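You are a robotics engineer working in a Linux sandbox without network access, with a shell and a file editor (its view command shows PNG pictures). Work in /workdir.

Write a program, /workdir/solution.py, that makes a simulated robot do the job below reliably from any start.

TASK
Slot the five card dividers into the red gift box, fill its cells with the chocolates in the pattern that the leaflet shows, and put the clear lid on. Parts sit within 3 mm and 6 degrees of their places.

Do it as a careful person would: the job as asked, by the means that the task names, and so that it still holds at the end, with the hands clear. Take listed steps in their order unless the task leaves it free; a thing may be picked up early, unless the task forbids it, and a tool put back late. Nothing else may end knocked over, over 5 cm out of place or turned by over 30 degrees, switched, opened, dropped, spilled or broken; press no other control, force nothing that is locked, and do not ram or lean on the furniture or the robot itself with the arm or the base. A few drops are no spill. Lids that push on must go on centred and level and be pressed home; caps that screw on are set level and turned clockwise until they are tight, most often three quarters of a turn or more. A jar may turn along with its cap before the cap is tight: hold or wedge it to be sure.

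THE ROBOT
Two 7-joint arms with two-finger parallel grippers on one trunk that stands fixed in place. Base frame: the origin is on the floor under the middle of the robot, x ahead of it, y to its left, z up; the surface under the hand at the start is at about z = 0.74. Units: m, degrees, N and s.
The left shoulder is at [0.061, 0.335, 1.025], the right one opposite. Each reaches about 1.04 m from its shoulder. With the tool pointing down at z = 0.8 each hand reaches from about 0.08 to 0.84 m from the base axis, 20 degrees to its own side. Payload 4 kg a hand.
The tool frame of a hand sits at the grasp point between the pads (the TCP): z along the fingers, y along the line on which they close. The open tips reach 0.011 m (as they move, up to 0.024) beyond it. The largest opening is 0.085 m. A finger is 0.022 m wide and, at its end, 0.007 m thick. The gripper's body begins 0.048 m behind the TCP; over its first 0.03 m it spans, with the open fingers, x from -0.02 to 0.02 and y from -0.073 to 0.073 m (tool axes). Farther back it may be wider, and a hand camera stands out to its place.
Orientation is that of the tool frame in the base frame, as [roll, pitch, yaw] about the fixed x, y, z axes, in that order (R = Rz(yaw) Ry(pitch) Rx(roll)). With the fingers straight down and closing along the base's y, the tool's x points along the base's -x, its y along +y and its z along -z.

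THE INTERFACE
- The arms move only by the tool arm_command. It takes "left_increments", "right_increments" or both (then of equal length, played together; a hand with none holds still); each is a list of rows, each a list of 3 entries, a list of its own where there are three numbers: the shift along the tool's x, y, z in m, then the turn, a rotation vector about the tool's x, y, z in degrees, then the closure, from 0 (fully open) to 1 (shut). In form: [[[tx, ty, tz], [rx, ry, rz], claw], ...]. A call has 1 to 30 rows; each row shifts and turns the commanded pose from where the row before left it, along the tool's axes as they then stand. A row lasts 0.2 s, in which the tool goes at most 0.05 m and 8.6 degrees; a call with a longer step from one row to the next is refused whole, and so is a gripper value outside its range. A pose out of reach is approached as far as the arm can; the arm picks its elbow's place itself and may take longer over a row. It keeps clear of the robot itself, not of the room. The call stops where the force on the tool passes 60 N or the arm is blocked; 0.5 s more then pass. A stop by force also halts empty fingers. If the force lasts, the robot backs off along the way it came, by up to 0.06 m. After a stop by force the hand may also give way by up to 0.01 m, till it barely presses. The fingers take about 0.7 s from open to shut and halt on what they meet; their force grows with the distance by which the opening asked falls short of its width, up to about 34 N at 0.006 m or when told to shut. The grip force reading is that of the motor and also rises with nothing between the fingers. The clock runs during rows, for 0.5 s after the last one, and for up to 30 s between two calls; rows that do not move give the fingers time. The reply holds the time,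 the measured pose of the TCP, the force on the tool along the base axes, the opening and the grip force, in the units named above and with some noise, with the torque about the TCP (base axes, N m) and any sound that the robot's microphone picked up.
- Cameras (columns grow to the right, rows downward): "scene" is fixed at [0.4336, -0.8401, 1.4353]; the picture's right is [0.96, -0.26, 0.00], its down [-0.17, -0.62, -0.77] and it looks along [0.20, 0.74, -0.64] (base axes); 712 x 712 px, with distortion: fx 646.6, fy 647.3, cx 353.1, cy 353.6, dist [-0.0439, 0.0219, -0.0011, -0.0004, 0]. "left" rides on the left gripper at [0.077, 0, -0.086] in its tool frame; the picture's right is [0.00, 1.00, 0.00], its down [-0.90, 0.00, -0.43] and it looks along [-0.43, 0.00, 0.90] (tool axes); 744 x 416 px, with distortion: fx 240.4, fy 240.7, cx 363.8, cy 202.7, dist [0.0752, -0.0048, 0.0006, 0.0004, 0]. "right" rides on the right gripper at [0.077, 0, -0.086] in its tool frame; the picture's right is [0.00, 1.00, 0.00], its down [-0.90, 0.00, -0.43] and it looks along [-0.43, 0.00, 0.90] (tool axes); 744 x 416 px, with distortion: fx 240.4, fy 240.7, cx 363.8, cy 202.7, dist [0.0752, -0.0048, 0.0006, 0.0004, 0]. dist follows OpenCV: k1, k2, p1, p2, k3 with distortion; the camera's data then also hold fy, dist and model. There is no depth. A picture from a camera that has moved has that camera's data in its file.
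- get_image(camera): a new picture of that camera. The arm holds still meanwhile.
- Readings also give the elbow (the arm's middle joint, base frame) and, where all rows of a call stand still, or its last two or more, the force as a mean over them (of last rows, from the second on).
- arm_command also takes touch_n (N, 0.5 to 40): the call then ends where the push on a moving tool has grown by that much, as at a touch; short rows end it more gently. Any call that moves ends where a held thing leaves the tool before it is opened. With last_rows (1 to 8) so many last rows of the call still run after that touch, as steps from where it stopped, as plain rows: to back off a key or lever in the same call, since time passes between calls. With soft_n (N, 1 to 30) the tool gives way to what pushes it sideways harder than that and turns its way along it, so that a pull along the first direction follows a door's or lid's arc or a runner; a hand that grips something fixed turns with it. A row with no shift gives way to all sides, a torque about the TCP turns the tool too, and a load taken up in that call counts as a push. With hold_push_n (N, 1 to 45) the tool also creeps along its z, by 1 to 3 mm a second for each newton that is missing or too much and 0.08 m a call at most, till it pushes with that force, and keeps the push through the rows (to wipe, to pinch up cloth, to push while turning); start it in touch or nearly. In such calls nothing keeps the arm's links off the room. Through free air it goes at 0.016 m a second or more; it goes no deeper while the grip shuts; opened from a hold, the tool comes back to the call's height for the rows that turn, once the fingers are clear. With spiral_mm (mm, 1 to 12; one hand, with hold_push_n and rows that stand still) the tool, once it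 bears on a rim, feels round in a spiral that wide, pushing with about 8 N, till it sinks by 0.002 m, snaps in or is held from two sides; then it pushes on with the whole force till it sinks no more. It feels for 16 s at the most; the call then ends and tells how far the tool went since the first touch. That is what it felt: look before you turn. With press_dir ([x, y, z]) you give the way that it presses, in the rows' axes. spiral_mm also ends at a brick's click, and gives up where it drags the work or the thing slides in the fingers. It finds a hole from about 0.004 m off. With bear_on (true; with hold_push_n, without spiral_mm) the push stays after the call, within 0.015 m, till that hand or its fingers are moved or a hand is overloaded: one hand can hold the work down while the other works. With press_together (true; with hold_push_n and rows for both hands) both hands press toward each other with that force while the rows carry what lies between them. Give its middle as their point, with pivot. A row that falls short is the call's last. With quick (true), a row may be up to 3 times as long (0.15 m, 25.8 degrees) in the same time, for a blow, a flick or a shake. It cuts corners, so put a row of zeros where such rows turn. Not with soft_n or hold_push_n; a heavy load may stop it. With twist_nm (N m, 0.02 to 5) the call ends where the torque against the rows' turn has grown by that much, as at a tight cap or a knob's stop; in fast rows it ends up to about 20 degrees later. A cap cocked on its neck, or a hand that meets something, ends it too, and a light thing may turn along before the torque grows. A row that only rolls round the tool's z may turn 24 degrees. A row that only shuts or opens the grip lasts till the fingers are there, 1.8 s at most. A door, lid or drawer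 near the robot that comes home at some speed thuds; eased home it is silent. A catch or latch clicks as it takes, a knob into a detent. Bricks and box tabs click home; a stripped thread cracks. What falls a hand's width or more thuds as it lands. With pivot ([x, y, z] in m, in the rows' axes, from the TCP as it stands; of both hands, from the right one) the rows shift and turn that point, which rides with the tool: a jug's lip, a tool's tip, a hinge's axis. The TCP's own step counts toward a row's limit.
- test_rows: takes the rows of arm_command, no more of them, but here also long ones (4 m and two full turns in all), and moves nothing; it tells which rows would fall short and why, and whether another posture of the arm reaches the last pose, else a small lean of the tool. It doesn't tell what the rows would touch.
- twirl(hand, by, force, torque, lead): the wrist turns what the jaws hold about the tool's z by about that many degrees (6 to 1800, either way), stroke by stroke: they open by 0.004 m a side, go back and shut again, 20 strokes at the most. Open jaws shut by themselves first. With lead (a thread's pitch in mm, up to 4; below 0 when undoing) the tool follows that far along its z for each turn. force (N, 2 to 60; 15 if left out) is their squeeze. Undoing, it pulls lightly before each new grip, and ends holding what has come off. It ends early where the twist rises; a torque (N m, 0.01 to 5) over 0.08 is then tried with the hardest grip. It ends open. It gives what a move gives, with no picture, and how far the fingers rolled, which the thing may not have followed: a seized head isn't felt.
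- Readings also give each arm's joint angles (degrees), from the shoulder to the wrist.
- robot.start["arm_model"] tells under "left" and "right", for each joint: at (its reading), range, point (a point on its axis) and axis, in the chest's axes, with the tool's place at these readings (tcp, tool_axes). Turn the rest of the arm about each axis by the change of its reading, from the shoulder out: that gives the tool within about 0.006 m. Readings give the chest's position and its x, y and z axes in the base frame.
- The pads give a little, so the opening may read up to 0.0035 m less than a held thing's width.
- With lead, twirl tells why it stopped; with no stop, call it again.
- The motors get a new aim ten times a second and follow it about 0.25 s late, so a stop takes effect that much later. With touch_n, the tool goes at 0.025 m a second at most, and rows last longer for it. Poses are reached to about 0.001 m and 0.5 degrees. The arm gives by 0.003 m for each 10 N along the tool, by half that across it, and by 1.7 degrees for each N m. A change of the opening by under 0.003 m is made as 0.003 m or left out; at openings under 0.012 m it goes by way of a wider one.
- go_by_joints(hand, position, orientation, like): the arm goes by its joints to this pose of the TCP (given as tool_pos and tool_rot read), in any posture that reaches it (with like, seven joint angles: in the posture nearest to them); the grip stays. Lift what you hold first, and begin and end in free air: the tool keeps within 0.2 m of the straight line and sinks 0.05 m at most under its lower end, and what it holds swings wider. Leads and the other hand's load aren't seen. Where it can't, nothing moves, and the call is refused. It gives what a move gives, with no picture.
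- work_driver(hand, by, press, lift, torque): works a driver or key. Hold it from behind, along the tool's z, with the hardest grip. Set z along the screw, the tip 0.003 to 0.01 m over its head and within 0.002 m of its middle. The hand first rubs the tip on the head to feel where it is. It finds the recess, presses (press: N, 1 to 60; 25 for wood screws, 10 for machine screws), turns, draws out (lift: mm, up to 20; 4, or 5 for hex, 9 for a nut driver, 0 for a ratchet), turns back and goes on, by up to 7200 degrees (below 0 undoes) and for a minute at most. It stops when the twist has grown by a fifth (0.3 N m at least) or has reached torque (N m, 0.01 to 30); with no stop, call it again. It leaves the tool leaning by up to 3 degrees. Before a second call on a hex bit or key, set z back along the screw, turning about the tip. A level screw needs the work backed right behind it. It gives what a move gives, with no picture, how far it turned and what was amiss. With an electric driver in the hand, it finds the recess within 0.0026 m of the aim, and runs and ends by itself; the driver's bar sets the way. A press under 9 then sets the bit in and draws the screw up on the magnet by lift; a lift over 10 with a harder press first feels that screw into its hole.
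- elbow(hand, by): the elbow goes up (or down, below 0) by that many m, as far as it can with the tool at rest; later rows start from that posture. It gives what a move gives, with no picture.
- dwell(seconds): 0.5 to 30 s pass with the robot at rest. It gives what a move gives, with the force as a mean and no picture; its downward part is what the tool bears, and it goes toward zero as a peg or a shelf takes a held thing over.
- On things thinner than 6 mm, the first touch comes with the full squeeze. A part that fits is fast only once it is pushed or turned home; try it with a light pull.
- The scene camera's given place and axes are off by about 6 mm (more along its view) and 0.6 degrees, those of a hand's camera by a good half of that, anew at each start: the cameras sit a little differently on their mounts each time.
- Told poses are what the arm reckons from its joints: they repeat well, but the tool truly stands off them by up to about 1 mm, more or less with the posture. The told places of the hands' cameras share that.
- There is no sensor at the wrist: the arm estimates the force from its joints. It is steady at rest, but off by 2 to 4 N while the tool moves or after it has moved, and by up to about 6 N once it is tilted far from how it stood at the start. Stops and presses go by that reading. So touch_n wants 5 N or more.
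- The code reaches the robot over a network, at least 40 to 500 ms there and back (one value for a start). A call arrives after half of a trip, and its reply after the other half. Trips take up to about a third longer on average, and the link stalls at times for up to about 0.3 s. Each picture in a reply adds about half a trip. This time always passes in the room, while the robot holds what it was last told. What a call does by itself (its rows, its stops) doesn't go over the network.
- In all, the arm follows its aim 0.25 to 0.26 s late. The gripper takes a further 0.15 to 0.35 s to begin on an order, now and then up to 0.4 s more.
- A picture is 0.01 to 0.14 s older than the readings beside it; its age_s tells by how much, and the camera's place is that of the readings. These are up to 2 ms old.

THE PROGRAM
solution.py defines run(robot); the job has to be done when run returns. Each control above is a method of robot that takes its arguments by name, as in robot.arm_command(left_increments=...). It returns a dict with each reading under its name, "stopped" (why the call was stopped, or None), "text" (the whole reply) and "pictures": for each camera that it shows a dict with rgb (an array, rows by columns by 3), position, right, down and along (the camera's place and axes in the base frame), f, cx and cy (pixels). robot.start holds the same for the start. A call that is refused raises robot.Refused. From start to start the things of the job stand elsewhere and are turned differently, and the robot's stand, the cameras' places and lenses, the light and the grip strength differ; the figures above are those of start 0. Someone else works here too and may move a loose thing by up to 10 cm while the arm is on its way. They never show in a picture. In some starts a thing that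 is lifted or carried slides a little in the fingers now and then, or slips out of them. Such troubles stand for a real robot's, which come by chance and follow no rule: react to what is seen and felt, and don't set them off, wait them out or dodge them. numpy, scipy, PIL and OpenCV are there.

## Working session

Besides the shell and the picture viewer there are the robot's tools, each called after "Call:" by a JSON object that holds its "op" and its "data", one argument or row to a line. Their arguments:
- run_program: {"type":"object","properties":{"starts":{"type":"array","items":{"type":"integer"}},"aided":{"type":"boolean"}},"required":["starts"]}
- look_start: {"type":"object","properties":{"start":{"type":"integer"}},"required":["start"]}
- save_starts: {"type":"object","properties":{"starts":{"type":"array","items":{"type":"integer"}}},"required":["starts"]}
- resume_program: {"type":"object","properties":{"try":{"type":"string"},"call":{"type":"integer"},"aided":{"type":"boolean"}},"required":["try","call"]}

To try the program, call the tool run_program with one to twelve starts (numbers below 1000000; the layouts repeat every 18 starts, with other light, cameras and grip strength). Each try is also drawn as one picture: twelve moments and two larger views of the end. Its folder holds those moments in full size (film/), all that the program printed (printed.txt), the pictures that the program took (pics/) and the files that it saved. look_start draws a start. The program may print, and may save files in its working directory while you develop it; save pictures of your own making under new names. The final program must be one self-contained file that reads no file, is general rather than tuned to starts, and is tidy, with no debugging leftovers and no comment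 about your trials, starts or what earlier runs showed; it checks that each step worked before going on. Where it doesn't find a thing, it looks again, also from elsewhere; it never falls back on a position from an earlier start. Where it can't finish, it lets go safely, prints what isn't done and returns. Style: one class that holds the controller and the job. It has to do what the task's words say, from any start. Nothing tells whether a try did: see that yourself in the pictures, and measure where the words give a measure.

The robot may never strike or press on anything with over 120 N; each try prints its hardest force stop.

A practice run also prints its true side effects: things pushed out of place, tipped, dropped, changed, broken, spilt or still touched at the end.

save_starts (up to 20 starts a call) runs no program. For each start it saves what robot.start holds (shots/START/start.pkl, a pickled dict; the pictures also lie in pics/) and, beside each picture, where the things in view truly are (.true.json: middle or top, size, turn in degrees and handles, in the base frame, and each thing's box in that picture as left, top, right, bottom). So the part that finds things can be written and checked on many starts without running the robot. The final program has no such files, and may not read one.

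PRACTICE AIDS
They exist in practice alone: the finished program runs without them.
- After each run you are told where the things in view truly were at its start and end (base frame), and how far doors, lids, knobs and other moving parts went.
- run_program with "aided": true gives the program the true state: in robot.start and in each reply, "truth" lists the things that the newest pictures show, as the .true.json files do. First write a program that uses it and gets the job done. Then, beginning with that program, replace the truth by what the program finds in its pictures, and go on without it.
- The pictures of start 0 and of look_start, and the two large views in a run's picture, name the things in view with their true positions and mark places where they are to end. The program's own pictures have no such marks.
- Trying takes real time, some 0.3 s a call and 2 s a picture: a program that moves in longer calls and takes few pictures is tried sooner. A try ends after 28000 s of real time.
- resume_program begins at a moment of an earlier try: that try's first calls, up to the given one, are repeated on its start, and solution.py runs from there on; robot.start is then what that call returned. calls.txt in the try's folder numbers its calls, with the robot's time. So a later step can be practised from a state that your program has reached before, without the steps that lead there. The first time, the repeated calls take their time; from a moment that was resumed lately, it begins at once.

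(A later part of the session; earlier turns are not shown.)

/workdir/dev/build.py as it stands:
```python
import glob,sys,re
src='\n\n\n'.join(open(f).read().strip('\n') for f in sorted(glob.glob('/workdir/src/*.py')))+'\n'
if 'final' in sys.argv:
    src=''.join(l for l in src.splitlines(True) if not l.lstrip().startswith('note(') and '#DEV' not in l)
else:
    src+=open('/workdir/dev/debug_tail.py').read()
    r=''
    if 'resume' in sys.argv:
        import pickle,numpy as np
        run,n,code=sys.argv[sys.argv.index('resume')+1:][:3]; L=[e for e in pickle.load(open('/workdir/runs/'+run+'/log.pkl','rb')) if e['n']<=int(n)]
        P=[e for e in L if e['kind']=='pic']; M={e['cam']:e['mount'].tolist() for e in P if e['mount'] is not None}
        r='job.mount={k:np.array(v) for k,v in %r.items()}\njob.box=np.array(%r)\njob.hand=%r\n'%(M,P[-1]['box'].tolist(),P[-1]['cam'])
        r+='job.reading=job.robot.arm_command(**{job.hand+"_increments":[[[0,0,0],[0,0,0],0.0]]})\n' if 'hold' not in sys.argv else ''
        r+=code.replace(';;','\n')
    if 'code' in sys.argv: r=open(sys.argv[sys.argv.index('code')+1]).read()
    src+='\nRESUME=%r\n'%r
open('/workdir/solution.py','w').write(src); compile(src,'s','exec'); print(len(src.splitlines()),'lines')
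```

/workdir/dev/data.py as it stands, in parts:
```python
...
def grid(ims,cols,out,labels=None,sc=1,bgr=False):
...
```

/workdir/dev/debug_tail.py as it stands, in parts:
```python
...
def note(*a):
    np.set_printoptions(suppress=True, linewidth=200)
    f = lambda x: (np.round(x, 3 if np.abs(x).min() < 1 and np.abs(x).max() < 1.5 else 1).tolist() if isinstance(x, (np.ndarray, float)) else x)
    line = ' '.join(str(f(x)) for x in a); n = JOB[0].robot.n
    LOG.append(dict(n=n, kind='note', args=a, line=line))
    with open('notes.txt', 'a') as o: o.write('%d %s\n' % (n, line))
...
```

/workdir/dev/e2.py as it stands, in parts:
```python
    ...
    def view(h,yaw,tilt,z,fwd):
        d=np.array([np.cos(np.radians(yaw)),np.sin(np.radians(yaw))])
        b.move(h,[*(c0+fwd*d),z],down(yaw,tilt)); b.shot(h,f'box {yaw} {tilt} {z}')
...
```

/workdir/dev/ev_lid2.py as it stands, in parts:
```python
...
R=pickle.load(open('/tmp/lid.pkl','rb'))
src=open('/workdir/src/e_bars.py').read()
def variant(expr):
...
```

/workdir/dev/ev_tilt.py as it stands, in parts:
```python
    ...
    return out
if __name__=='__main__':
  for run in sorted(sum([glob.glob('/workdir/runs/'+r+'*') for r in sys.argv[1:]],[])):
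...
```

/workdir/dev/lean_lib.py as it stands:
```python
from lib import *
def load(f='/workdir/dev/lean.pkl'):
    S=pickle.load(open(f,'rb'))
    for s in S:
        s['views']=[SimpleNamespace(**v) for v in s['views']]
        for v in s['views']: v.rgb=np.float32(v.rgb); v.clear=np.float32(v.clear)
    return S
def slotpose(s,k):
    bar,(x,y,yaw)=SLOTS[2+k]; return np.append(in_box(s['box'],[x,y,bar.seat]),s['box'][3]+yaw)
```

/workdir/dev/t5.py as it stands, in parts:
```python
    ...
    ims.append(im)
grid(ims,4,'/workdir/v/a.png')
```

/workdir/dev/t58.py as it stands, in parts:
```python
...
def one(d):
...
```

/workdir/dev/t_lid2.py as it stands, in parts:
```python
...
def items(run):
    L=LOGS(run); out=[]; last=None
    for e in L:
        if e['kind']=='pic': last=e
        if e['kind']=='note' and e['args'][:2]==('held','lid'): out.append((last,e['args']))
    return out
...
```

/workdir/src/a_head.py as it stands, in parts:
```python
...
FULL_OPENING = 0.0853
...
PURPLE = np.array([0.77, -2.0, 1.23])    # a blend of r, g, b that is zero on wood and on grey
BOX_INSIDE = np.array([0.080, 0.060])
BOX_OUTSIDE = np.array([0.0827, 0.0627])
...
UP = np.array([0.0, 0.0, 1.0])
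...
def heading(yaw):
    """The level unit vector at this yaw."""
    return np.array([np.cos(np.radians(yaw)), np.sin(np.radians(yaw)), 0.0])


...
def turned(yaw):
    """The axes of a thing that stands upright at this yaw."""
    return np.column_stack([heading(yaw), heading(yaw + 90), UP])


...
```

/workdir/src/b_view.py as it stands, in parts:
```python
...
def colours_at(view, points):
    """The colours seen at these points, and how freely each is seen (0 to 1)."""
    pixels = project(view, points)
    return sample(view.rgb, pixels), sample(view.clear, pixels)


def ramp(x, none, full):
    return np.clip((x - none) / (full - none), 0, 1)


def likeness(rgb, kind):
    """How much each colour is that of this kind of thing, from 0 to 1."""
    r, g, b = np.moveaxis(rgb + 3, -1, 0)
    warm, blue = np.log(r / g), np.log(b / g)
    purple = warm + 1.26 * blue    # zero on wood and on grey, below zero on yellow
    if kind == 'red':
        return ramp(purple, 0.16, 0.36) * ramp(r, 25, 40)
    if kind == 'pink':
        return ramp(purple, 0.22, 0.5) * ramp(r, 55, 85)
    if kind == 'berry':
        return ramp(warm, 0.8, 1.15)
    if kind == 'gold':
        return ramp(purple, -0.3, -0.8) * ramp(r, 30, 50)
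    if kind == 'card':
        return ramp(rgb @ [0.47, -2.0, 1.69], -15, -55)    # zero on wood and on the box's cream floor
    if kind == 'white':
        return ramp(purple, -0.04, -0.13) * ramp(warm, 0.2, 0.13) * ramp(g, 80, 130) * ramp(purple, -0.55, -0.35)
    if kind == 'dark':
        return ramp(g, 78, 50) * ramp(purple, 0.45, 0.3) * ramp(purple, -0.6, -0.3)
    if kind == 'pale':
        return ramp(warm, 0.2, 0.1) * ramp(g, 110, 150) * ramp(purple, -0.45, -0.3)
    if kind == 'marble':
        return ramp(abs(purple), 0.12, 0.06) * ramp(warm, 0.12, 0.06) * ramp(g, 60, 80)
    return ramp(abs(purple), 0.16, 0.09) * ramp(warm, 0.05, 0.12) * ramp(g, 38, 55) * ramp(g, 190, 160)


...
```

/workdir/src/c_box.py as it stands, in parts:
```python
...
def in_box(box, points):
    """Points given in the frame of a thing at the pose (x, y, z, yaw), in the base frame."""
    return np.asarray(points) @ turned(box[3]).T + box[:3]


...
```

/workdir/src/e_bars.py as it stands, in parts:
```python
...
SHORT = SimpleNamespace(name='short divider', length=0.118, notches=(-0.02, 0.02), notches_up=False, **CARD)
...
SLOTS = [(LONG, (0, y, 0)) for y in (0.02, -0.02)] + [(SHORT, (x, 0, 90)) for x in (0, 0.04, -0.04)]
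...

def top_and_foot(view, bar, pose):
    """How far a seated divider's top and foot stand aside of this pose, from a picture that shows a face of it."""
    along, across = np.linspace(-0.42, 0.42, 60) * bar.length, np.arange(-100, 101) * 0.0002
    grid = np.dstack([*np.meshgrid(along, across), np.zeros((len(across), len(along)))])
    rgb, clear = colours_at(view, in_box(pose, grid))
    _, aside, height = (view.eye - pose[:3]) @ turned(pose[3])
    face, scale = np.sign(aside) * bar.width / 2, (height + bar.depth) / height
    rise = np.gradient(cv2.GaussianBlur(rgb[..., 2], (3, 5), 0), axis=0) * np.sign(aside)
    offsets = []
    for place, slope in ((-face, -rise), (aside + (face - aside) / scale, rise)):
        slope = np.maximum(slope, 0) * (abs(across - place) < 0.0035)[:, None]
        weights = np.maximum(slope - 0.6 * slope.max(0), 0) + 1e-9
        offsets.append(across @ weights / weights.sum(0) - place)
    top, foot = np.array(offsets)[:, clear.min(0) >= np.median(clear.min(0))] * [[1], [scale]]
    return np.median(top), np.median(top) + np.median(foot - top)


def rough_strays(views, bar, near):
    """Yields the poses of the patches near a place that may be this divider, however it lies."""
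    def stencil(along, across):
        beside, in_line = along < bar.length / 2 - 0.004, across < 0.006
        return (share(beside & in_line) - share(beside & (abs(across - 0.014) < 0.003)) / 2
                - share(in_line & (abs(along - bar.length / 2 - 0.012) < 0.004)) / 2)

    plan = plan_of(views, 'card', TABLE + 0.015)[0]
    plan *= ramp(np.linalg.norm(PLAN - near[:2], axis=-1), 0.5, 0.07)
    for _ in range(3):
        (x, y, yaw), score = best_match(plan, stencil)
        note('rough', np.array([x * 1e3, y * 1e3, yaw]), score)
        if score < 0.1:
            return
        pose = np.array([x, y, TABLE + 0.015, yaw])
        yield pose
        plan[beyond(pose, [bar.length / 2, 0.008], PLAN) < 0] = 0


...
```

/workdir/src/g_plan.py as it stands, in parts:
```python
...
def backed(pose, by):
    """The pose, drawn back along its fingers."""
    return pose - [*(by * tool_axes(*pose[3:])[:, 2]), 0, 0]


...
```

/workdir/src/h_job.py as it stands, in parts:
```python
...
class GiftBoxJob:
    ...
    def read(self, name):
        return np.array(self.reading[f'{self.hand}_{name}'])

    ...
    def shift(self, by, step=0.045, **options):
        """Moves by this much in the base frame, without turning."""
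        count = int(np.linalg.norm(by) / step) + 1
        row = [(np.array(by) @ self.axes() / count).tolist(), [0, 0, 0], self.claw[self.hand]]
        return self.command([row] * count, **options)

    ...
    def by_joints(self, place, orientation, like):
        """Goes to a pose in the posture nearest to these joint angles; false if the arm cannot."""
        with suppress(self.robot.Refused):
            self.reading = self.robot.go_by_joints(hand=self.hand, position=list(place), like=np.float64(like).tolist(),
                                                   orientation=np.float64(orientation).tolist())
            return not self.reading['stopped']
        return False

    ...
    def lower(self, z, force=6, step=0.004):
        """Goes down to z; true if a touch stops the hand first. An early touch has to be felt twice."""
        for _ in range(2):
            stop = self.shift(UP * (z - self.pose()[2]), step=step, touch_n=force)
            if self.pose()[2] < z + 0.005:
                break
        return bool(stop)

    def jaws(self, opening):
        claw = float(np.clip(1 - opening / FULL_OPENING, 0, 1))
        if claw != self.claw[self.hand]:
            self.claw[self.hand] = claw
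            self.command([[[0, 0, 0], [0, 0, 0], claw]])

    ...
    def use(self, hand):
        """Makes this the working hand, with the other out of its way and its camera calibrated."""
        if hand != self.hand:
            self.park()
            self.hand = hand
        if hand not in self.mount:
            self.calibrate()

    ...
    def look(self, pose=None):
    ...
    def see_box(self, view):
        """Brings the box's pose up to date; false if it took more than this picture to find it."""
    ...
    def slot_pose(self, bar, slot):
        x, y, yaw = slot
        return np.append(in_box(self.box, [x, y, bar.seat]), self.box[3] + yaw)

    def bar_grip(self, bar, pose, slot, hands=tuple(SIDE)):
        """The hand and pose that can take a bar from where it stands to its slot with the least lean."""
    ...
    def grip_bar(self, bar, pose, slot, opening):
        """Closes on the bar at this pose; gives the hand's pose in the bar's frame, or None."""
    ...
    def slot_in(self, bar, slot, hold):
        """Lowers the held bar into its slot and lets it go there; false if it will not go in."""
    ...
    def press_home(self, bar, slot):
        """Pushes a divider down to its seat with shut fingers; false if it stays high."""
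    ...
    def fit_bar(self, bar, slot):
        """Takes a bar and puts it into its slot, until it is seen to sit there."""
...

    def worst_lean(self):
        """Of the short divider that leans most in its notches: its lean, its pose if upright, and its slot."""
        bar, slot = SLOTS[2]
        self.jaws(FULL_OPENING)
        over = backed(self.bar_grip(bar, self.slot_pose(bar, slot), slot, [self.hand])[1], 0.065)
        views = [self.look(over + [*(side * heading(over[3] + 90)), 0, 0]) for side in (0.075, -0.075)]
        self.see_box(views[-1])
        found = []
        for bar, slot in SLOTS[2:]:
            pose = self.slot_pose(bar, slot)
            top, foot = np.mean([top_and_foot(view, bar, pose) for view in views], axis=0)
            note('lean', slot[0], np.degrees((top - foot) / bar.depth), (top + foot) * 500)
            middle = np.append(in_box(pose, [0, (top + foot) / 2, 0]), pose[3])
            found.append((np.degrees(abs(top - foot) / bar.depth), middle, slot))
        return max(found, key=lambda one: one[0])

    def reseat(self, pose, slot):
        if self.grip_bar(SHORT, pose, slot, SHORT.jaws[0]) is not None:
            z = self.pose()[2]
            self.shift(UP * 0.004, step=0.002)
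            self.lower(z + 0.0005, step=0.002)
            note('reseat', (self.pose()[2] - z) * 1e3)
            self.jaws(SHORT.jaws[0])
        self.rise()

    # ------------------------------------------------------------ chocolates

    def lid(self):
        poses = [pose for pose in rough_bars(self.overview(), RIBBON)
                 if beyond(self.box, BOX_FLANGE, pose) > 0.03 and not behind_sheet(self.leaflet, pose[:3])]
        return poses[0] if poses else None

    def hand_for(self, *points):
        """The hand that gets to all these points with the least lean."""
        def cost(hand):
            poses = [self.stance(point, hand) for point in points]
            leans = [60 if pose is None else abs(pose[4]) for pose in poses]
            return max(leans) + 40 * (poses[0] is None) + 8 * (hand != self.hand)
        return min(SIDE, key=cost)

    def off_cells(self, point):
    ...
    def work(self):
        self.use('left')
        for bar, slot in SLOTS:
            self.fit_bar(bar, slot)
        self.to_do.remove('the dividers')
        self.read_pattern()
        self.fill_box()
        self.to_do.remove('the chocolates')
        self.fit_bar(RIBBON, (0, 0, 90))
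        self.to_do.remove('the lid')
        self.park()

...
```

View /workdir/v/a.jpg

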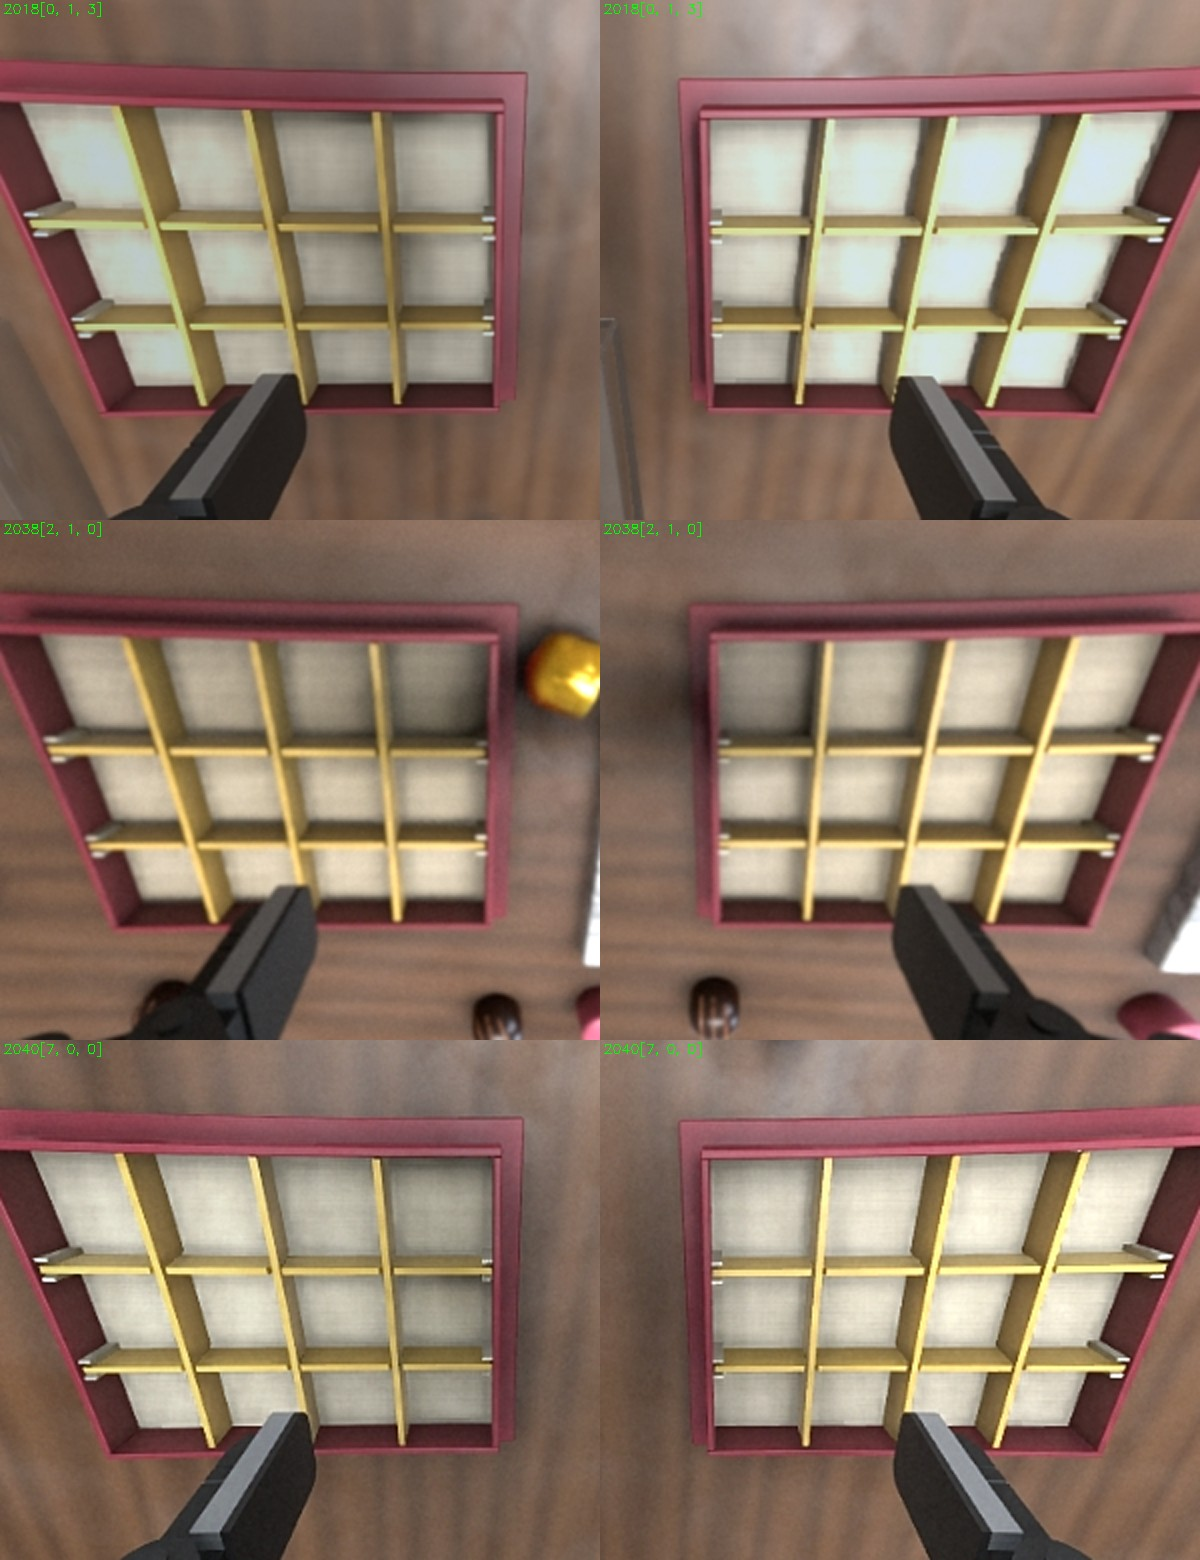

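```bash
cd /workdir/dev; cat > sh_lean2.py <<'EOF'
from lean_lib import *
import matplotlib; matplotlib.use('Agg'); import matplotlib.pyplot as plt
S=load(); fig,ax=plt.subplots(6,3,figsize=(15,13)); r=0
for run in ('2018','2038','2040'):
    s=[s for s in S if s['run']==run][1]
    for v in s['views']:
        for k in range(3):
            pose=slotpose(s,k); bar=SHORT
            along=np.concatenate([np.linspace(-0.008,0.008,12)]); across=np.arange(-100,101)*0.0002
            g=np.dstack([*np.meshgrid(along,across),np.zeros((len(across),len(along)))])
            rgb,clear=colours_at(v,in_box(pose,g)); p=rgb.mean(1)
            _, aside, height = (v.eye - pose[:3]) @ turned(pose[3])
            face, scale = np.sign(aside) * bar.width / 2, (height + bar.depth) / height
            a=ax[r,k]
            for c in range(3): a.plot(across*1e3,p[:,c],'rgb'[c])
            a.plot(across*1e3,-(p@[0.47,-2,1.69]),'k')
            for x in (-face,face,aside+(face-aside)/scale): a.axvline(x*1e3,c='gray')
            a.set_title('%s k%d tilt %d'%(run,k,s['truth'][k]['tilt']),fontsize=8); a.set_xlim(-16,16)
        r+=1
plt.tight_layout(); plt.savefig('/workdir/v/a.png',dpi=75)
EOF
python sh_lean2.py
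```

```text
Traceback (most recent call last):
  File "/workdir/dev/sh_lean2.py", line 2, in <module>
    import matplotlib; matplotlib.use('Agg'); import matplotlib.pyplot as plt
    ^^^^^^^^^^^^^^^^^
ModuleNotFoundError: No module named 'matplotlib'
```

View /workdir/v/a.png

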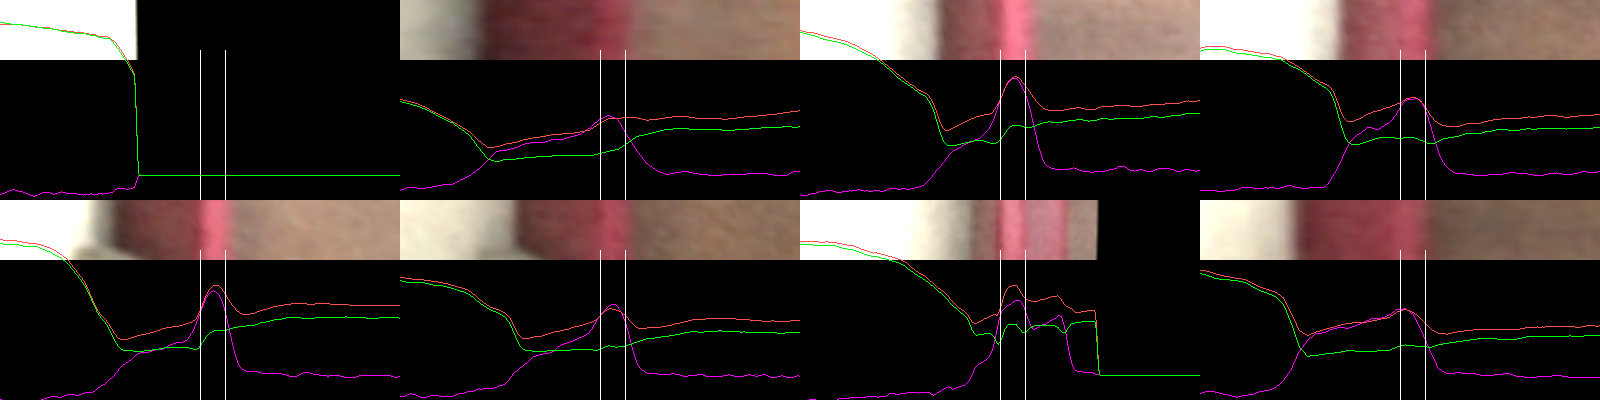

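```bash
cd /workdir/dev; cat > sh_lean2.py <<'EOF'
from lean_lib import *
S=load(); ims=[];lab=[]
for run in ('2018','2038','2040'):
    s=[s for s in S if s['run']==run][1]
    for v in s['views']:
        for k in range(3):
            pose=slotpose(s,k); bar=SHORT
            along=np.concatenate([np.linspace(-0.008,0.008,40)]); across=np.arange(-200,201)*0.00008
            g=np.dstack([*np.meshgrid(along,across),np.zeros((len(across),len(along)))])
            rgb,clear=colours_at(v,in_box(pose,g)); p=rgb.mean(1)
            _, aside, height = (v.eye - pose[:3]) @ turned(pose[3])
            face, scale = np.sign(aside) * bar.width / 2, (height + bar.depth) / height
            im=np.zeros((230,401,3),np.uint8); im[:40]=np.clip(rgb.transpose(1,0,2),0,255)
            def pl(y,c): cv2.polylines(im,[np.int32(np.c_[np.arange(401),215-y*0.6])],False,c,1,cv2.LINE_AA)
            for c in range(3): pl(p[:,c],[(255,80,80),(80,255,80),(90,90,255)][c])
            pl(-(p@[0.47,-2,1.69]),(255,255,255))
            for x in (-face,face,aside+(face-aside)/scale): cv2.line(im,(int(200+x/0.00008),30),(int(200+x/0.00008),230),(120,120,120))
            ims.append(im); lab.append('%s k%d tilt %d'%(run,k,s['truth'][k]['tilt']))
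grid(ims,3,'/workdir/v/a.jpg',lab,1.0)
EOF
python sh_lean2.py
```

```text
(no output)
```

View /workdir/v/a.jpg

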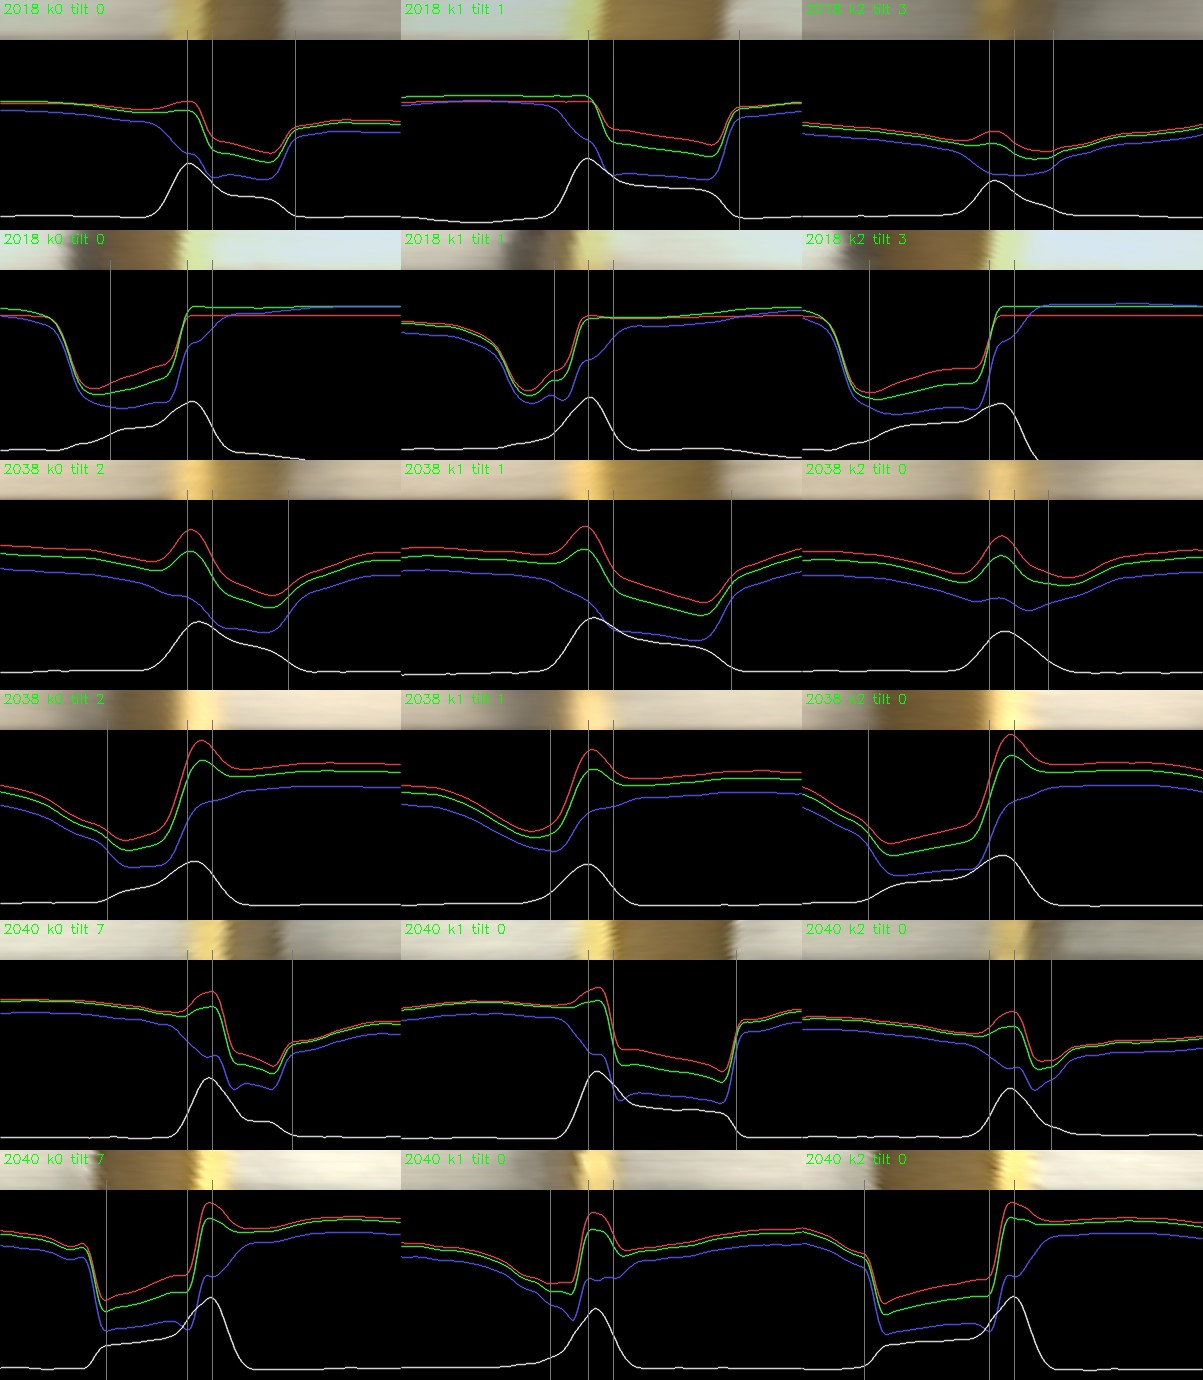

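```bash
cd /workdir/dev; cat > ev_lean.py <<'EOF'
from lean_lib import *
S=load(*sys.argv[2:3])
def tf(view,bar,pose,W,win=0.003,frac=0.6,mode=0):
    along, across = np.linspace(-0.42, 0.42, 60) * bar.length, np.arange(-100, 101) * 0.0002
    grid = np.dstack([*np.meshgrid(along, across), np.zeros((len(across), len(along)))])
    rgb, clear = colours_at(view, in_box(pose, grid))
    _, aside, height = (view.eye - pose[:3]) @ turned(pose[3])
    face, scale = np.sign(aside) * bar.width / 2, (height + bar.depth) / height
    if mode==0: q=rgb@W; qs=[q,q]
    elif mode==1: q=np.log(rgb+10)@[0,-1,1]; qs=[q,q]
    elif mode==2: qs=[rgb@W,np.log(rgb+10)@[0,-1,1]]
    elif mode==3: qs=[rgb@W,np.log(rgb+10)@[-.5,-.5,1]]
    offsets = []
    for q,(place, sg) in zip(qs,((-face, -1), (aside + (face - aside) / scale, 1))):
        slope = sg*np.gradient(cv2.GaussianBlur(np.float32(q), (3, 5), 0), axis=0) * np.sign(aside)
        slope = np.maximum(slope, 0) * (abs(across - place) < win)[:, None]
        weights = np.maximum(slope - frac * slope.max(0), 0) + 1e-9
        offsets.append(across @ weights / weights.sum(0) - place)
    top, foot = np.array(offsets)[:, clear.min(0) >= np.median(clear.min(0))] * [[1], [scale]]
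    return np.median(top), np.median(top) + np.median(foot - top), abs(aside)
def report(name,R):
    R=np.array(R); t,m=R[:,0],R[:,1]; e=abs(m)-t
    print(name,'rms %.2f'%np.sqrt(np.mean(e**2)),' '.join('%d:%.1f/%.1f/%.1f'%(k,abs(m[t==k]).min(),abs(m[t==k]).mean(),abs(m[t==k]).max()) for k in np.unique(t)))
if __name__=='__main__':
  for name,kw in dict(c=dict(W=[0.47,-2,1.69]),p=dict(W=PURPLE),y=dict(W=[-0.4,-0.45,1]),l=dict(W=0,mode=1),m=dict(W=[0.47,-2,1.69],mode=2),m3=dict(W=[0.47,-2,1.69],mode=3)).items():
    R=[];R2=[]
    for s in S:
        for k in range(3):
            o=np.array([tf(v,SHORT,slotpose(s,k),**kw) for v in s['views']])
            R.append((s['truth'][k]['tilt'],np.degrees((o[:,0]-o[:,1]).mean()/0.016),int(s['run']),k))
    report(name,R); R=np.array(R); z=R[R[:,0]==0]
    print('   ',{int(r):[round(z[(z[:,2]==r)&(z[:,3]==k),1].mean(),1) for k in range(3)] for r in np.unique(z[:,2])})
EOF
python ev_lean.py | sed 's/np.float64//g'
```

```text
c rms 2.65 0:0.0/2.2/7.3 1:0.4/2.8/6.2 2:0.5/3.1/6.5 3:0.2/3.2/6.6 4:0.3/3.9/7.0 5:0.9/4.1/6.3 6:2.9/5.7/7.3 7:0.6/5.0/6.3 8:7.3/7.3/7.3
    {2018: [(-0.7), (-1.7), (5.1)], 2024: [(0.2), (-3.1), (1.5)], 2038: [(-0.2), (-2.8), (1.7)], 2040: [(0.1), (-4.3), (5.3)]}
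p rms 2.80 0:0.0/2.4/8.4 1:0.4/3.0/6.0 2:0.2/3.1/5.8 3:0.2/3.2/6.2 4:0.3/3.6/6.7 5:1.2/4.0/6.6 6:0.8/4.7/7.8 7:0.4/4.6/6.4 8:6.4/6.4/6.4
    {2018: [(-1.8), (-2.1), (4.4)], 2024: [(0.4), (-3.9), (2.4)], 2038: [(-0.9), (-3.0), (1.6)], 2040: [(-0.1), (-4.8), (5.4)]}
y rms 2.26 0:0.0/1.9/7.2 1:0.2/2.3/5.5 2:0.3/2.8/6.1 3:0.3/2.6/5.9 4:0.8/3.6/6.6 5:0.8/4.0/6.0 6:4.3/5.8/6.7 7:2.4/5.1/6.1 8:7.2/7.2/7.2
    {2018: [(-0.1), (-1.0), (4.5)], 2024: [(0.1), (-2.7), (1.1)], 2038: [(-0.2), (-2.6), (1.6)], 2040: [(0.1), (-3.8), (4.9)]}
l rms 2.56 0:0.0/2.1/6.3 1:0.0/2.3/5.9 2:0.0/1.5/5.9 3:0.3/2.0/5.7 4:0.1/2.1/6.2 5:0.7/3.4/8.3 6:2.7/4.8/10.0 7:0.1/1.1/2.5 8:3.9/3.9/3.9
    {2018: [(-3.2), (1.1), (-1.4)], 2024: [(-4.0), (-0.5), (-5.3)], 2038: [(-1.5), (-0.2), (-3.1)], 2040: [(-1.3), (0.1), (-1.4)]}
m rms 1.74 0:0.0/1.2/6.9 1:0.0/1.5/4.8 2:0.1/2.2/4.8 3:0.4/2.3/5.1 4:0.6/3.0/5.6 5:2.0/3.6/5.0 6:4.3/5.3/6.1 7:3.0/4.1/5.9 8:6.7/6.7/6.7
    {2018: [(-0.4), (0.2), (3.5)], 2024: [(0.1), (-1.7), (0.4)], 2038: [(-0.2), (-0.6), (0.2)], 2040: [(0.1), (-2.8), (3.9)]}
m3 rms 1.63 0:0.0/1.1/6.9 1:0.1/1.5/3.9 2:0.1/2.2/4.6 3:0.4/2.2/4.9 4:0.1/2.9/5.5 5:1.9/3.7/5.0 6:4.8/5.4/5.8 7:3.1/4.2/5.9 8:6.7/6.7/6.7
    {2018: [(0.3), (0.3), (3.2)], 2024: [(0.0), (-1.7), (0.4)], 2038: [(-0.2), (-0.6), (0.1)], 2040: [(0.1), (-2.8), (3.9)]}
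```

```bash
cd /workdir/dev; cat > ev_lean2.py <<'EOF'
from ev_lean import *
from scipy.special import ndtr
def fitp(view,bar,pose,W=np.array([-0.47,2,-1.69]),side=0.004,slopeterm=True):
    _, aside, height = (view.eye - pose[:3]) @ turned(pose[3]); sg=np.sign(aside); scale=(height + bar.depth) / height
    foot0=abs(aside) + (0.001 - abs(aside)) / scale
    eye_along=((view.eye - pose[:3]) @ turned(pose[3]))[0]
    across=np.arange(-0.006,foot0+0.005,0.0002); out=[]
    for c in (-0.04,0,0.04):
        along=c+np.linspace(-0.008,0.008,20)+(eye_along-c)*0.04
        grid = np.dstack([*np.meshgrid(along, sg*across), np.zeros((len(across), len(along)))])
        rgb, clear = colours_at(view, in_box(pose, grid))
        if clear.min()<0.9: continue
        q=rgb.mean(1)@W; x=across*1e3
        def res(p):
            t,f,s=p; a,b,cc=ndtr((x-t+1)/s),ndtr((x-t-1)/s),ndtr((x-f)/s)
            A=np.column_stack([1-a,a-b,b-cc,cc]+([(b-cc)*(x-t)] if slopeterm else []))
            return A@np.linalg.lstsq(A,q,rcond=None)[0]-q
        r=least_squares(res,[x[q.argmax()],foot0*1e3,1.0]).x
        out.append((sg*r[0],sg*(r[1]-foot0*1e3)*scale))
    out=np.array(out); return np.median(out[:,0])/1e3,(np.median(out[:,0])+np.median(out[:,1]-out[:,0]))/1e3,abs(aside)
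for name,fn in dict(c=lambda *a:tf(*a,W=[0.47,-2,1.69]),m3=lambda *a:tf(*a,W=[0.47,-2,1.69],mode=3),y=lambda *a:tf(*a,W=[-0.4,-0.45,1]),fit=fitp,fit0=lambda *a:fitp(*a,slopeterm=False),fity=lambda *a:fitp(*a,W=np.array([0.4,0.45,-1]))).items():
    R=[]
    for s in S:
        for k in range(3):
            o=np.array([fn(v,SHORT,slotpose(s,k)) for v in s['views']]); l=np.degrees((o[:,0]-o[:,1])/0.016)
            R.append((s['truth'][k]['tilt'],l.mean() if k==0 else l[o[:,2].argmax()],int(s['run']),k,*l))
    report(name,R); R=np.array(R); z=R[R[:,0]==0]
    for r in np.unique(z[:,2]): print('   ',int(r),[np.round(z[(z[:,2]==r)&(z[:,3]==k),4:].mean(0),1).tolist() for k in range(3)],np.round(np.mean([z[(z[:,2]==r)&(z[:,3]==k),1].std() for k in range(3)]),2))
EOF
python ev_lean2.py
```

```text
c rms 1.42 0:0.0/1.0/6.4 1:0.0/1.6/6.2 2:0.0/2.4/4.5 3:0.2/2.6/4.6 4:2.1/4.1/6.0 5:3.5/4.7/6.1 6:4.1/5.9/7.3 7:5.5/6.3/6.8 8:7.3/7.3/7.3
    2018 [[-1.1, -0.3], [-0.8, -2.6], [8.0, 2.1]] 1.16
    2024 [[-1.3, 1.7], [-1.4, -4.8], [1.8, 1.3]] 0.5
    2038 [[-1.2, 0.8], [-0.5, -5.1], [3.0, 0.4]] 0.33
    2040 [[-1.7, 1.8], [-1.5, -7.1], [9.5, 1.1]] 0.42
m3 rms 0.74 0:0.0/0.5/2.7 1:0.1/1.0/3.4 2:0.7/2.0/3.4 3:0.1/2.4/3.6 4:2.8/3.6/4.8 5:3.5/4.4/5.1 6:4.9/5.4/5.8 7:5.1/5.6/6.1 8:6.7/6.7/6.7
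    2018 [[-0.2, 0.9], [0.3, 0.4], [5.1, 1.3]] 0.53
    2024 [[-1.1, 1.2], [-0.4, -2.9], [0.5, 0.3]] 0.3
    2038 [[-1.0, 0.6], [0.5, -1.6], [0.7, -0.4]] 0.2
    2040 [[-0.9, 1.1], [-0.4, -5.1], [7.5, 0.2]] 0.35
y rms 1.27 0:0.0/1.0/3.9 1:0.0/1.5/4.7 2:0.0/2.4/4.4 3:0.3/2.6/4.3 4:1.9/4.1/5.9 5:3.2/4.7/6.2 6:4.1/5.8/6.9 7:5.3/6.4/6.9 8:7.2/7.2/7.2
    2018 [[-1.2, 1.0], [-0.9, -1.1], [6.7, 2.3]] 0.99
    2024 [[-1.7, 1.9], [-1.5, -3.9], [0.8, 1.4]] 0.39
    2038 [[-1.6, 1.2], [-0.7, -4.5], [2.5, 0.7]] 0.23
    2040 [[-1.8, 1.9], [-1.6, -6.0], [8.7, 1.2]] 0.45
fit rms 2.14 0:0.0/1.5/10.4 1:0.2/1.8/10.9 2:0.0/2.6/5.1 3:1.1/3.6/7.3 4:0.4/3.4/5.8 5:2.8/5.0/7.8 6:1.6/4.6/6.3 7:5.0/6.0/7.2 8:2.9/2.9/2.9
    2018 [[0.3, 8.8], [0.5, 14.3], [-4.0, 2.7]] 1.24
    2024 [[-0.3, 0.7], [0.1, -2.9], [-1.0, -0.3]] 0.23
    2038 [[-0.1, -0.1], [0.7, -1.6], [-1.1, -2.1]] 0.41
    2040 [[-0.5, 1.2], [-0.4, 3.6], [-4.1, 1.4]] 0.41
fit0 rms 1.61 0:0.0/1.4/3.5 1:0.0/1.4/3.9 2:0.2/2.2/5.2 3:0.4/2.8/6.0 4:1.6/3.7/6.7 5:3.3/5.0/7.3 6:5.0/5.6/6.5 7:3.1/4.7/7.3 8:6.5/6.5/6.5
    2018 [[0.9, 2.5], [1.3, 5.9], [0.4, 0.9]] 0.37
    2024 [[0.2, -0.7], [0.9, -2.9], [1.8, -0.8]] 0.23
    2038 [[1.6, -2.2], [3.0, -2.7], [0.2, -2.9]] 0.27
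    2040 [[0.1, 0.6], [0.4, 0.2], [1.1, 0.4]] 0.35
fity rms 3.72 0:0.0/2.0/20.1 1:0.1/2.3/17.6 2:0.2/2.8/16.1 3:1.2/3.3/4.6 4:1.2/3.6/6.2 5:2.2/4.6/5.7 6:2.2/3.7/6.6 7:5.7/6.2/7.2 8:3.4/3.4/3.4
    2018 [[-0.1, -15.9], [-0.6, 8.0], [-3.7, 0.9]] 3.5
    2024 [[-1.1, 3.2], [-0.2, -1.3], [-0.5, 0.3]] 0.35
    2038 [[-0.3, 1.1], [0.4, -1.2], [5.0, -1.2]] 0.29
    2040 [[-1.0, 1.8], [-0.8, 4.1], [-4.3, 1.8]] 0.45
```

```bash
cd /workdir; cp -r src src_bak9; python - <<'EOF'
import re
p='src/e_bars.py'; s=open(p).read()
a=s.index('def top_and_foot'); b=s.index('def rough_strays')
s=s[:a]+'''def top_and_foot(view, bar, pose):
    """How far a seated divider's top and foot stand aside of this pose, and how broadly its face is seen."""
    along, across = np.linspace(-0.42, 0.42, 60) * bar.length, np.arange(-100, 101) * 0.0002
    grid = np.dstack([*np.meshgrid(along, across), np.zeros((len(across), len(along)))])
    rgb, clear = colours_at(view, in_box(pose, grid))
    rgb = cv2.GaussianBlur(rgb, (3, 5), 0)
    _, aside, height = (view.eye - pose[:3]) @ turned(pose[3])
    face, scale = np.sign(aside) * bar.width / 2, (height + bar.depth) / height
    blueness = np.log(rgb + 10) @ [-0.5, -0.5, 1]    # the same in light and in shade
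    offsets = []
    for place, tint in ((-face, -rgb @ BLUISH), (aside + (face - aside) / scale, blueness)):
        rise = np.maximum(np.gradient(tint, axis=0) * np.sign(aside), 0) * (abs(across - place) < 0.003)[:, None]
        weights = np.maximum(rise - 0.6 * rise.max(0), 0) + 1e-9
        offsets.append(across @ weights / weights.sum(0) - place)
    in_sight = clear.min(0) >= np.median(clear.min(0))
    top, foot = np.array(offsets)[:, in_sight] * [[1], [scale]]
    weight = ramp(abs(aside) / height, 0.25, 0.6) * clear.min(0).mean() + 1e-6
    return np.median(top), np.median(top) + np.median(foot - top), weight


'''+s[b:]
open(p,'w').write(s)
p='src/a_head.py'; s=open(p).read()
s=s.replace("BOX_INSIDE = ","BLUISH = np.array([0.47, -2.0, 1.69])    # one that is zero on wood and on the box's cream floor\nBOX_INSIDE = ",1)
open(p,'w').write(s)
p='src/b_view.py'; s=open(p).read()
s=s.replace("ramp(rgb @ [0.47, -2.0, 1.69], -15, -55)    # zero on wood and on the box's cream floor","ramp(rgb @ BLUISH, -15, -55)")
open(p,'w').write(s)
p='src/h_job.py'; s=open(p).read()
a=s.index('    def worst_lean'); b=s.index('    # ------------------------------------------------------------ chocolates')
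s=s[:a]+'''    def worst_lean(self):
        """Of the short divider that leans most: its lean, the pose to stand it up in, and its slot."""
        bar, slot = SLOTS[2]
        self.jaws(FULL_OPENING)
        for _ in range(3):
            hand, grip = self.bar_grip(bar, self.slot_pose(bar, slot), slot)
            if hand is None:
                break
            self.use(hand)
            over = backed(grip, 0.065) + [*(0.02 * heading(grip[3])), 0, 0]
            views = [self.look(over + [*(side * heading(over[3] + 90)), 0, 0]) for side in (0.11, -0.11)]
            if not self.see_box(views[-1]):
                continue
            found = []
            for bar, slot in SLOTS[2:]:
                pose = self.slot_pose(bar, slot)
                *edges, weights = np.transpose([top_and_foot(view, bar, pose) for view in views])
                top, foot = np.average(edges, axis=1, weights=weights)
                note('lean', slot[0], np.degrees((top - foot) / bar.depth), (top + foot) * 500)
                between_notch = np.append(in_box(pose, [0, 0.75 * top + 0.25 * foot, 0]), pose[3])
                found.append((np.degrees(abs(top - foot) / bar.depth), between_notch, slot))
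            return max(found, key=lambda one: one[0])
        raise RuntimeError('the dividers in the box could not be seen')

    def straighten(self):
        """Lifts the short dividers that lean in their notches a little, and sets them down upright."""
        for attempt in range(10):
            lean, pose, slot = self.worst_lean()
            if lean < 3.4 + 0.4 * attempt:
                return
            note('FIX', slot[0])
            if self.grip_bar(SHORT, pose, slot, SHORT.jaws[0]) is not None:
                z = self.pose()[2]
                self.shift(UP * 0.004, step=0.002)
                self.lower(z + 0.0005, step=0.002)
                note('reseat', (self.pose()[2] - z) * 1e3)
                self.jaws(SHORT.jaws[0])
            self.rise()
        raise RuntimeError('the dividers would not stand upright')

'''+s[b:]
s=s.replace("""            self.fit_bar(bar, slot)
        self.to_do.remove('the dividers')""","""            self.fit_bar(bar, slot)
        self.straighten()
        self.to_do.remove('the dividers')""")
open(p,'w').write(s)
EOF
cat > dev/x_tilt.py <<'EOF'
job.use('left')
for bar, slot in SLOTS:
    job.fit_bar(bar, slot)
rng=np.random.default_rng(int(job.robot.start['left_tool_pos'][0]*1e6))
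for i in range(12):
    job.straighten()
    bar,slot=SLOTS[2+i%3]
    job.rise()
    hold=job.grip_bar(bar,job.slot_pose(bar,slot),slot,0.014)
    if hold is None: note('NOGRIP'); continue
    job.shift(UP*0.03,step=0.01)
    off=(slot[0]+rng.choice([-1,1])*rng.uniform(0.0007,0.0015),slot[1]+rng.uniform(-0.0005,0.0005),slot[2])
    note('TRIAL',i,(off[0]-slot[0])*1e3)
    if job.slot_in(bar,off,hold): job.press_home(bar,slot)
    else: note('NOTIN'); break
    job.rise()
job.straighten()
EOF
python dev/build.py code dev/x_tilt.py; cat src/g_plan.py | sed -n 1,60p
python - <<'EOF'
import json,glob,numpy as np
for s in range(18):
    T={}
    for f in glob.glob(f'/workdir/shots/{s}/**/*.true.json',recursive=True):
        d=json.load(open(f)); d=d if isinstance(d,list) else d.get('things',d)
        for t in d:
            if isinstance(t,dict): T[t['name']]=t
    b=[t for n,t in T.items() if 'box' in n]; l=[t for n,t in T.items() if 'leaflet' in n]
    print(s,[(t['centre'],t.get('yaw')) for t in b],[(t['centre'],t['size']) for t in l])
EOF
```

```text
1834 lines
# ---------------------------------------------------------------- what a hand can do
# A hand's pose is (x, y, z, yaw, tilt) of its tool point.

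USUAL_TILT = 36    # beyond this the wrist swings far out


def hand_pose(tips, yaw, tilt, opening):
    """The pose that puts the middle between the fingertips at this point."""
    return np.array([*(tips - tip_reach(opening) * tool_axes(yaw, tilt)[:, 2]), yaw, tilt])


def raised(pose, z):
    return np.array([*pose[:2], max(pose[2], z), *pose[3:]])


def backed(pose, by):
    """The pose, drawn back along its fingers."""
    return pose - [*(by * tool_axes(*pose[3:])[:, 2]), 0, 0]


def arm_line(hand, pose):
    """From the shoulder to the wrist."""
    return pose[:3] - HAND * tool_axes(*pose[3:])[:, 2] - SHOULDER[hand]


def reachable(hand, pose, stretch=0.0):
    """The pose, with its yaw wound the way the wrist gets there; None if the arm cannot take it."""
    line = arm_line(hand, pose)
    span = np.linalg.norm(line)
    roll = wrap(pose[3] - yaw_of(line) - 180)
    if not 0.34 < span < 0.716 + stretch or not -150 < -roll * SIDE[hand] < 165 or abs(roll) + abs(pose[4]) > 200:
        return None
    x, y, _ = SHOULDER[hand] + line
    if abs(pose[4]) > USUAL_TILT and (x < 0.31 or y > 0.38 or y * SIDE[hand] < -0.05):    # the trunk and the wall
        return None
    along = (UPPER_ARM ** 2 - FOREARM ** 2 + span ** 2) / (2 * span)
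    elbow = unit(line) * along + unit(UP - line * line[2] / span ** 2) * np.sqrt(UPPER_ARM ** 2 - along ** 2)
    if unit(line - elbow) @ tool_axes(*pose[3:])[:, 2] < np.cos(np.radians(100)):
        return None
    return np.array([*pose[:3], yaw_of(line) + 180 * SIDE[hand] + roll, pose[4]])


def within_reach(hand, pose):
    """The pose, drawn toward the shoulder or pushed from it as far as the arm needs."""
    line = arm_line(hand, pose)
    level = np.sqrt(np.clip(line @ line, 0.33 ** 2, 0.73 ** 2) - line[2] ** 2)
    return pose + [*(unit(line[:2]) * level - line[:2]), 0, 0, 0]


def way_rows(hand, start, axes, goal, claw, step):
    """The rows that lead a hand straight to the goal, from a pose at which its axes are these."""
    lag = start - within_reach(hand, start)
    roll = Rotation.from_matrix(tool_axes(*start[3:]).T @ axes).as_rotvec()
    for count in range(1, 400):
        to_go = np.linspace(1, 0, count + 1)
        poses = np.array([within_reach(hand, goal + part * (start - goal)) + part * lag for part in to_go])
        frames = [tool_axes(*pose[3:]) for pose in poses] @ Rotation.from_rotvec(np.outer(to_go, roll)).as_matrix()
        shifts = np.einsum('nij,ni->nj', frames[:-1], np.diff(poses[:, :3], axis=0))
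        turns = Rotation.from_matrix(frames[:-1].transpose(0, 2, 1) @ frames[1:]).as_rotvec(degrees=True)
        if (np.linalg.norm(shifts, axis=1).max() < step and np.linalg.norm(turns, axis=1).max() < 8.4
0 [([0.578, 0.036, 0.751], 180.0)] []
1 [([0.614, 0.083, 0.751], 51.0)] []
2 [([0.643, 0.061, 0.751], 1.0)] []
3 [([0.625, 0.086, 0.751], -91.0)] []
4 [([0.584, 0.142, 0.751], -89.0)] []
5 [([0.508, 0.084, 0.751], 135.0)] []
6 [([0.448, 0.066, 0.751], -178.0)] []
7 [([0.593, 0.019, 0.751], 169.0)] []
8 [([0.596, -0.077, 0.751], -86.0)] []
9 [([0.576, 0.035, 0.751], -21.0)] []
10 [([0.613, 0.144, 0.751], 113.0)] []
11 [([0.595, 0.063, 0.751], 21.0)] []
12 [([0.646, 0.077, 0.751], -92.0)] []
13 [([0.536, 0.089, 0.751], -109.0)] []
14 [([0.435, 0.194, 0.751], 109.0)] []
15 [([0.485, 0.173, 0.751], -1.0)] []
16 [([0.552, 0.091, 0.751], -177.0)] []
17 [([0.539, 0.114, 0.751], 91.0)] []
```

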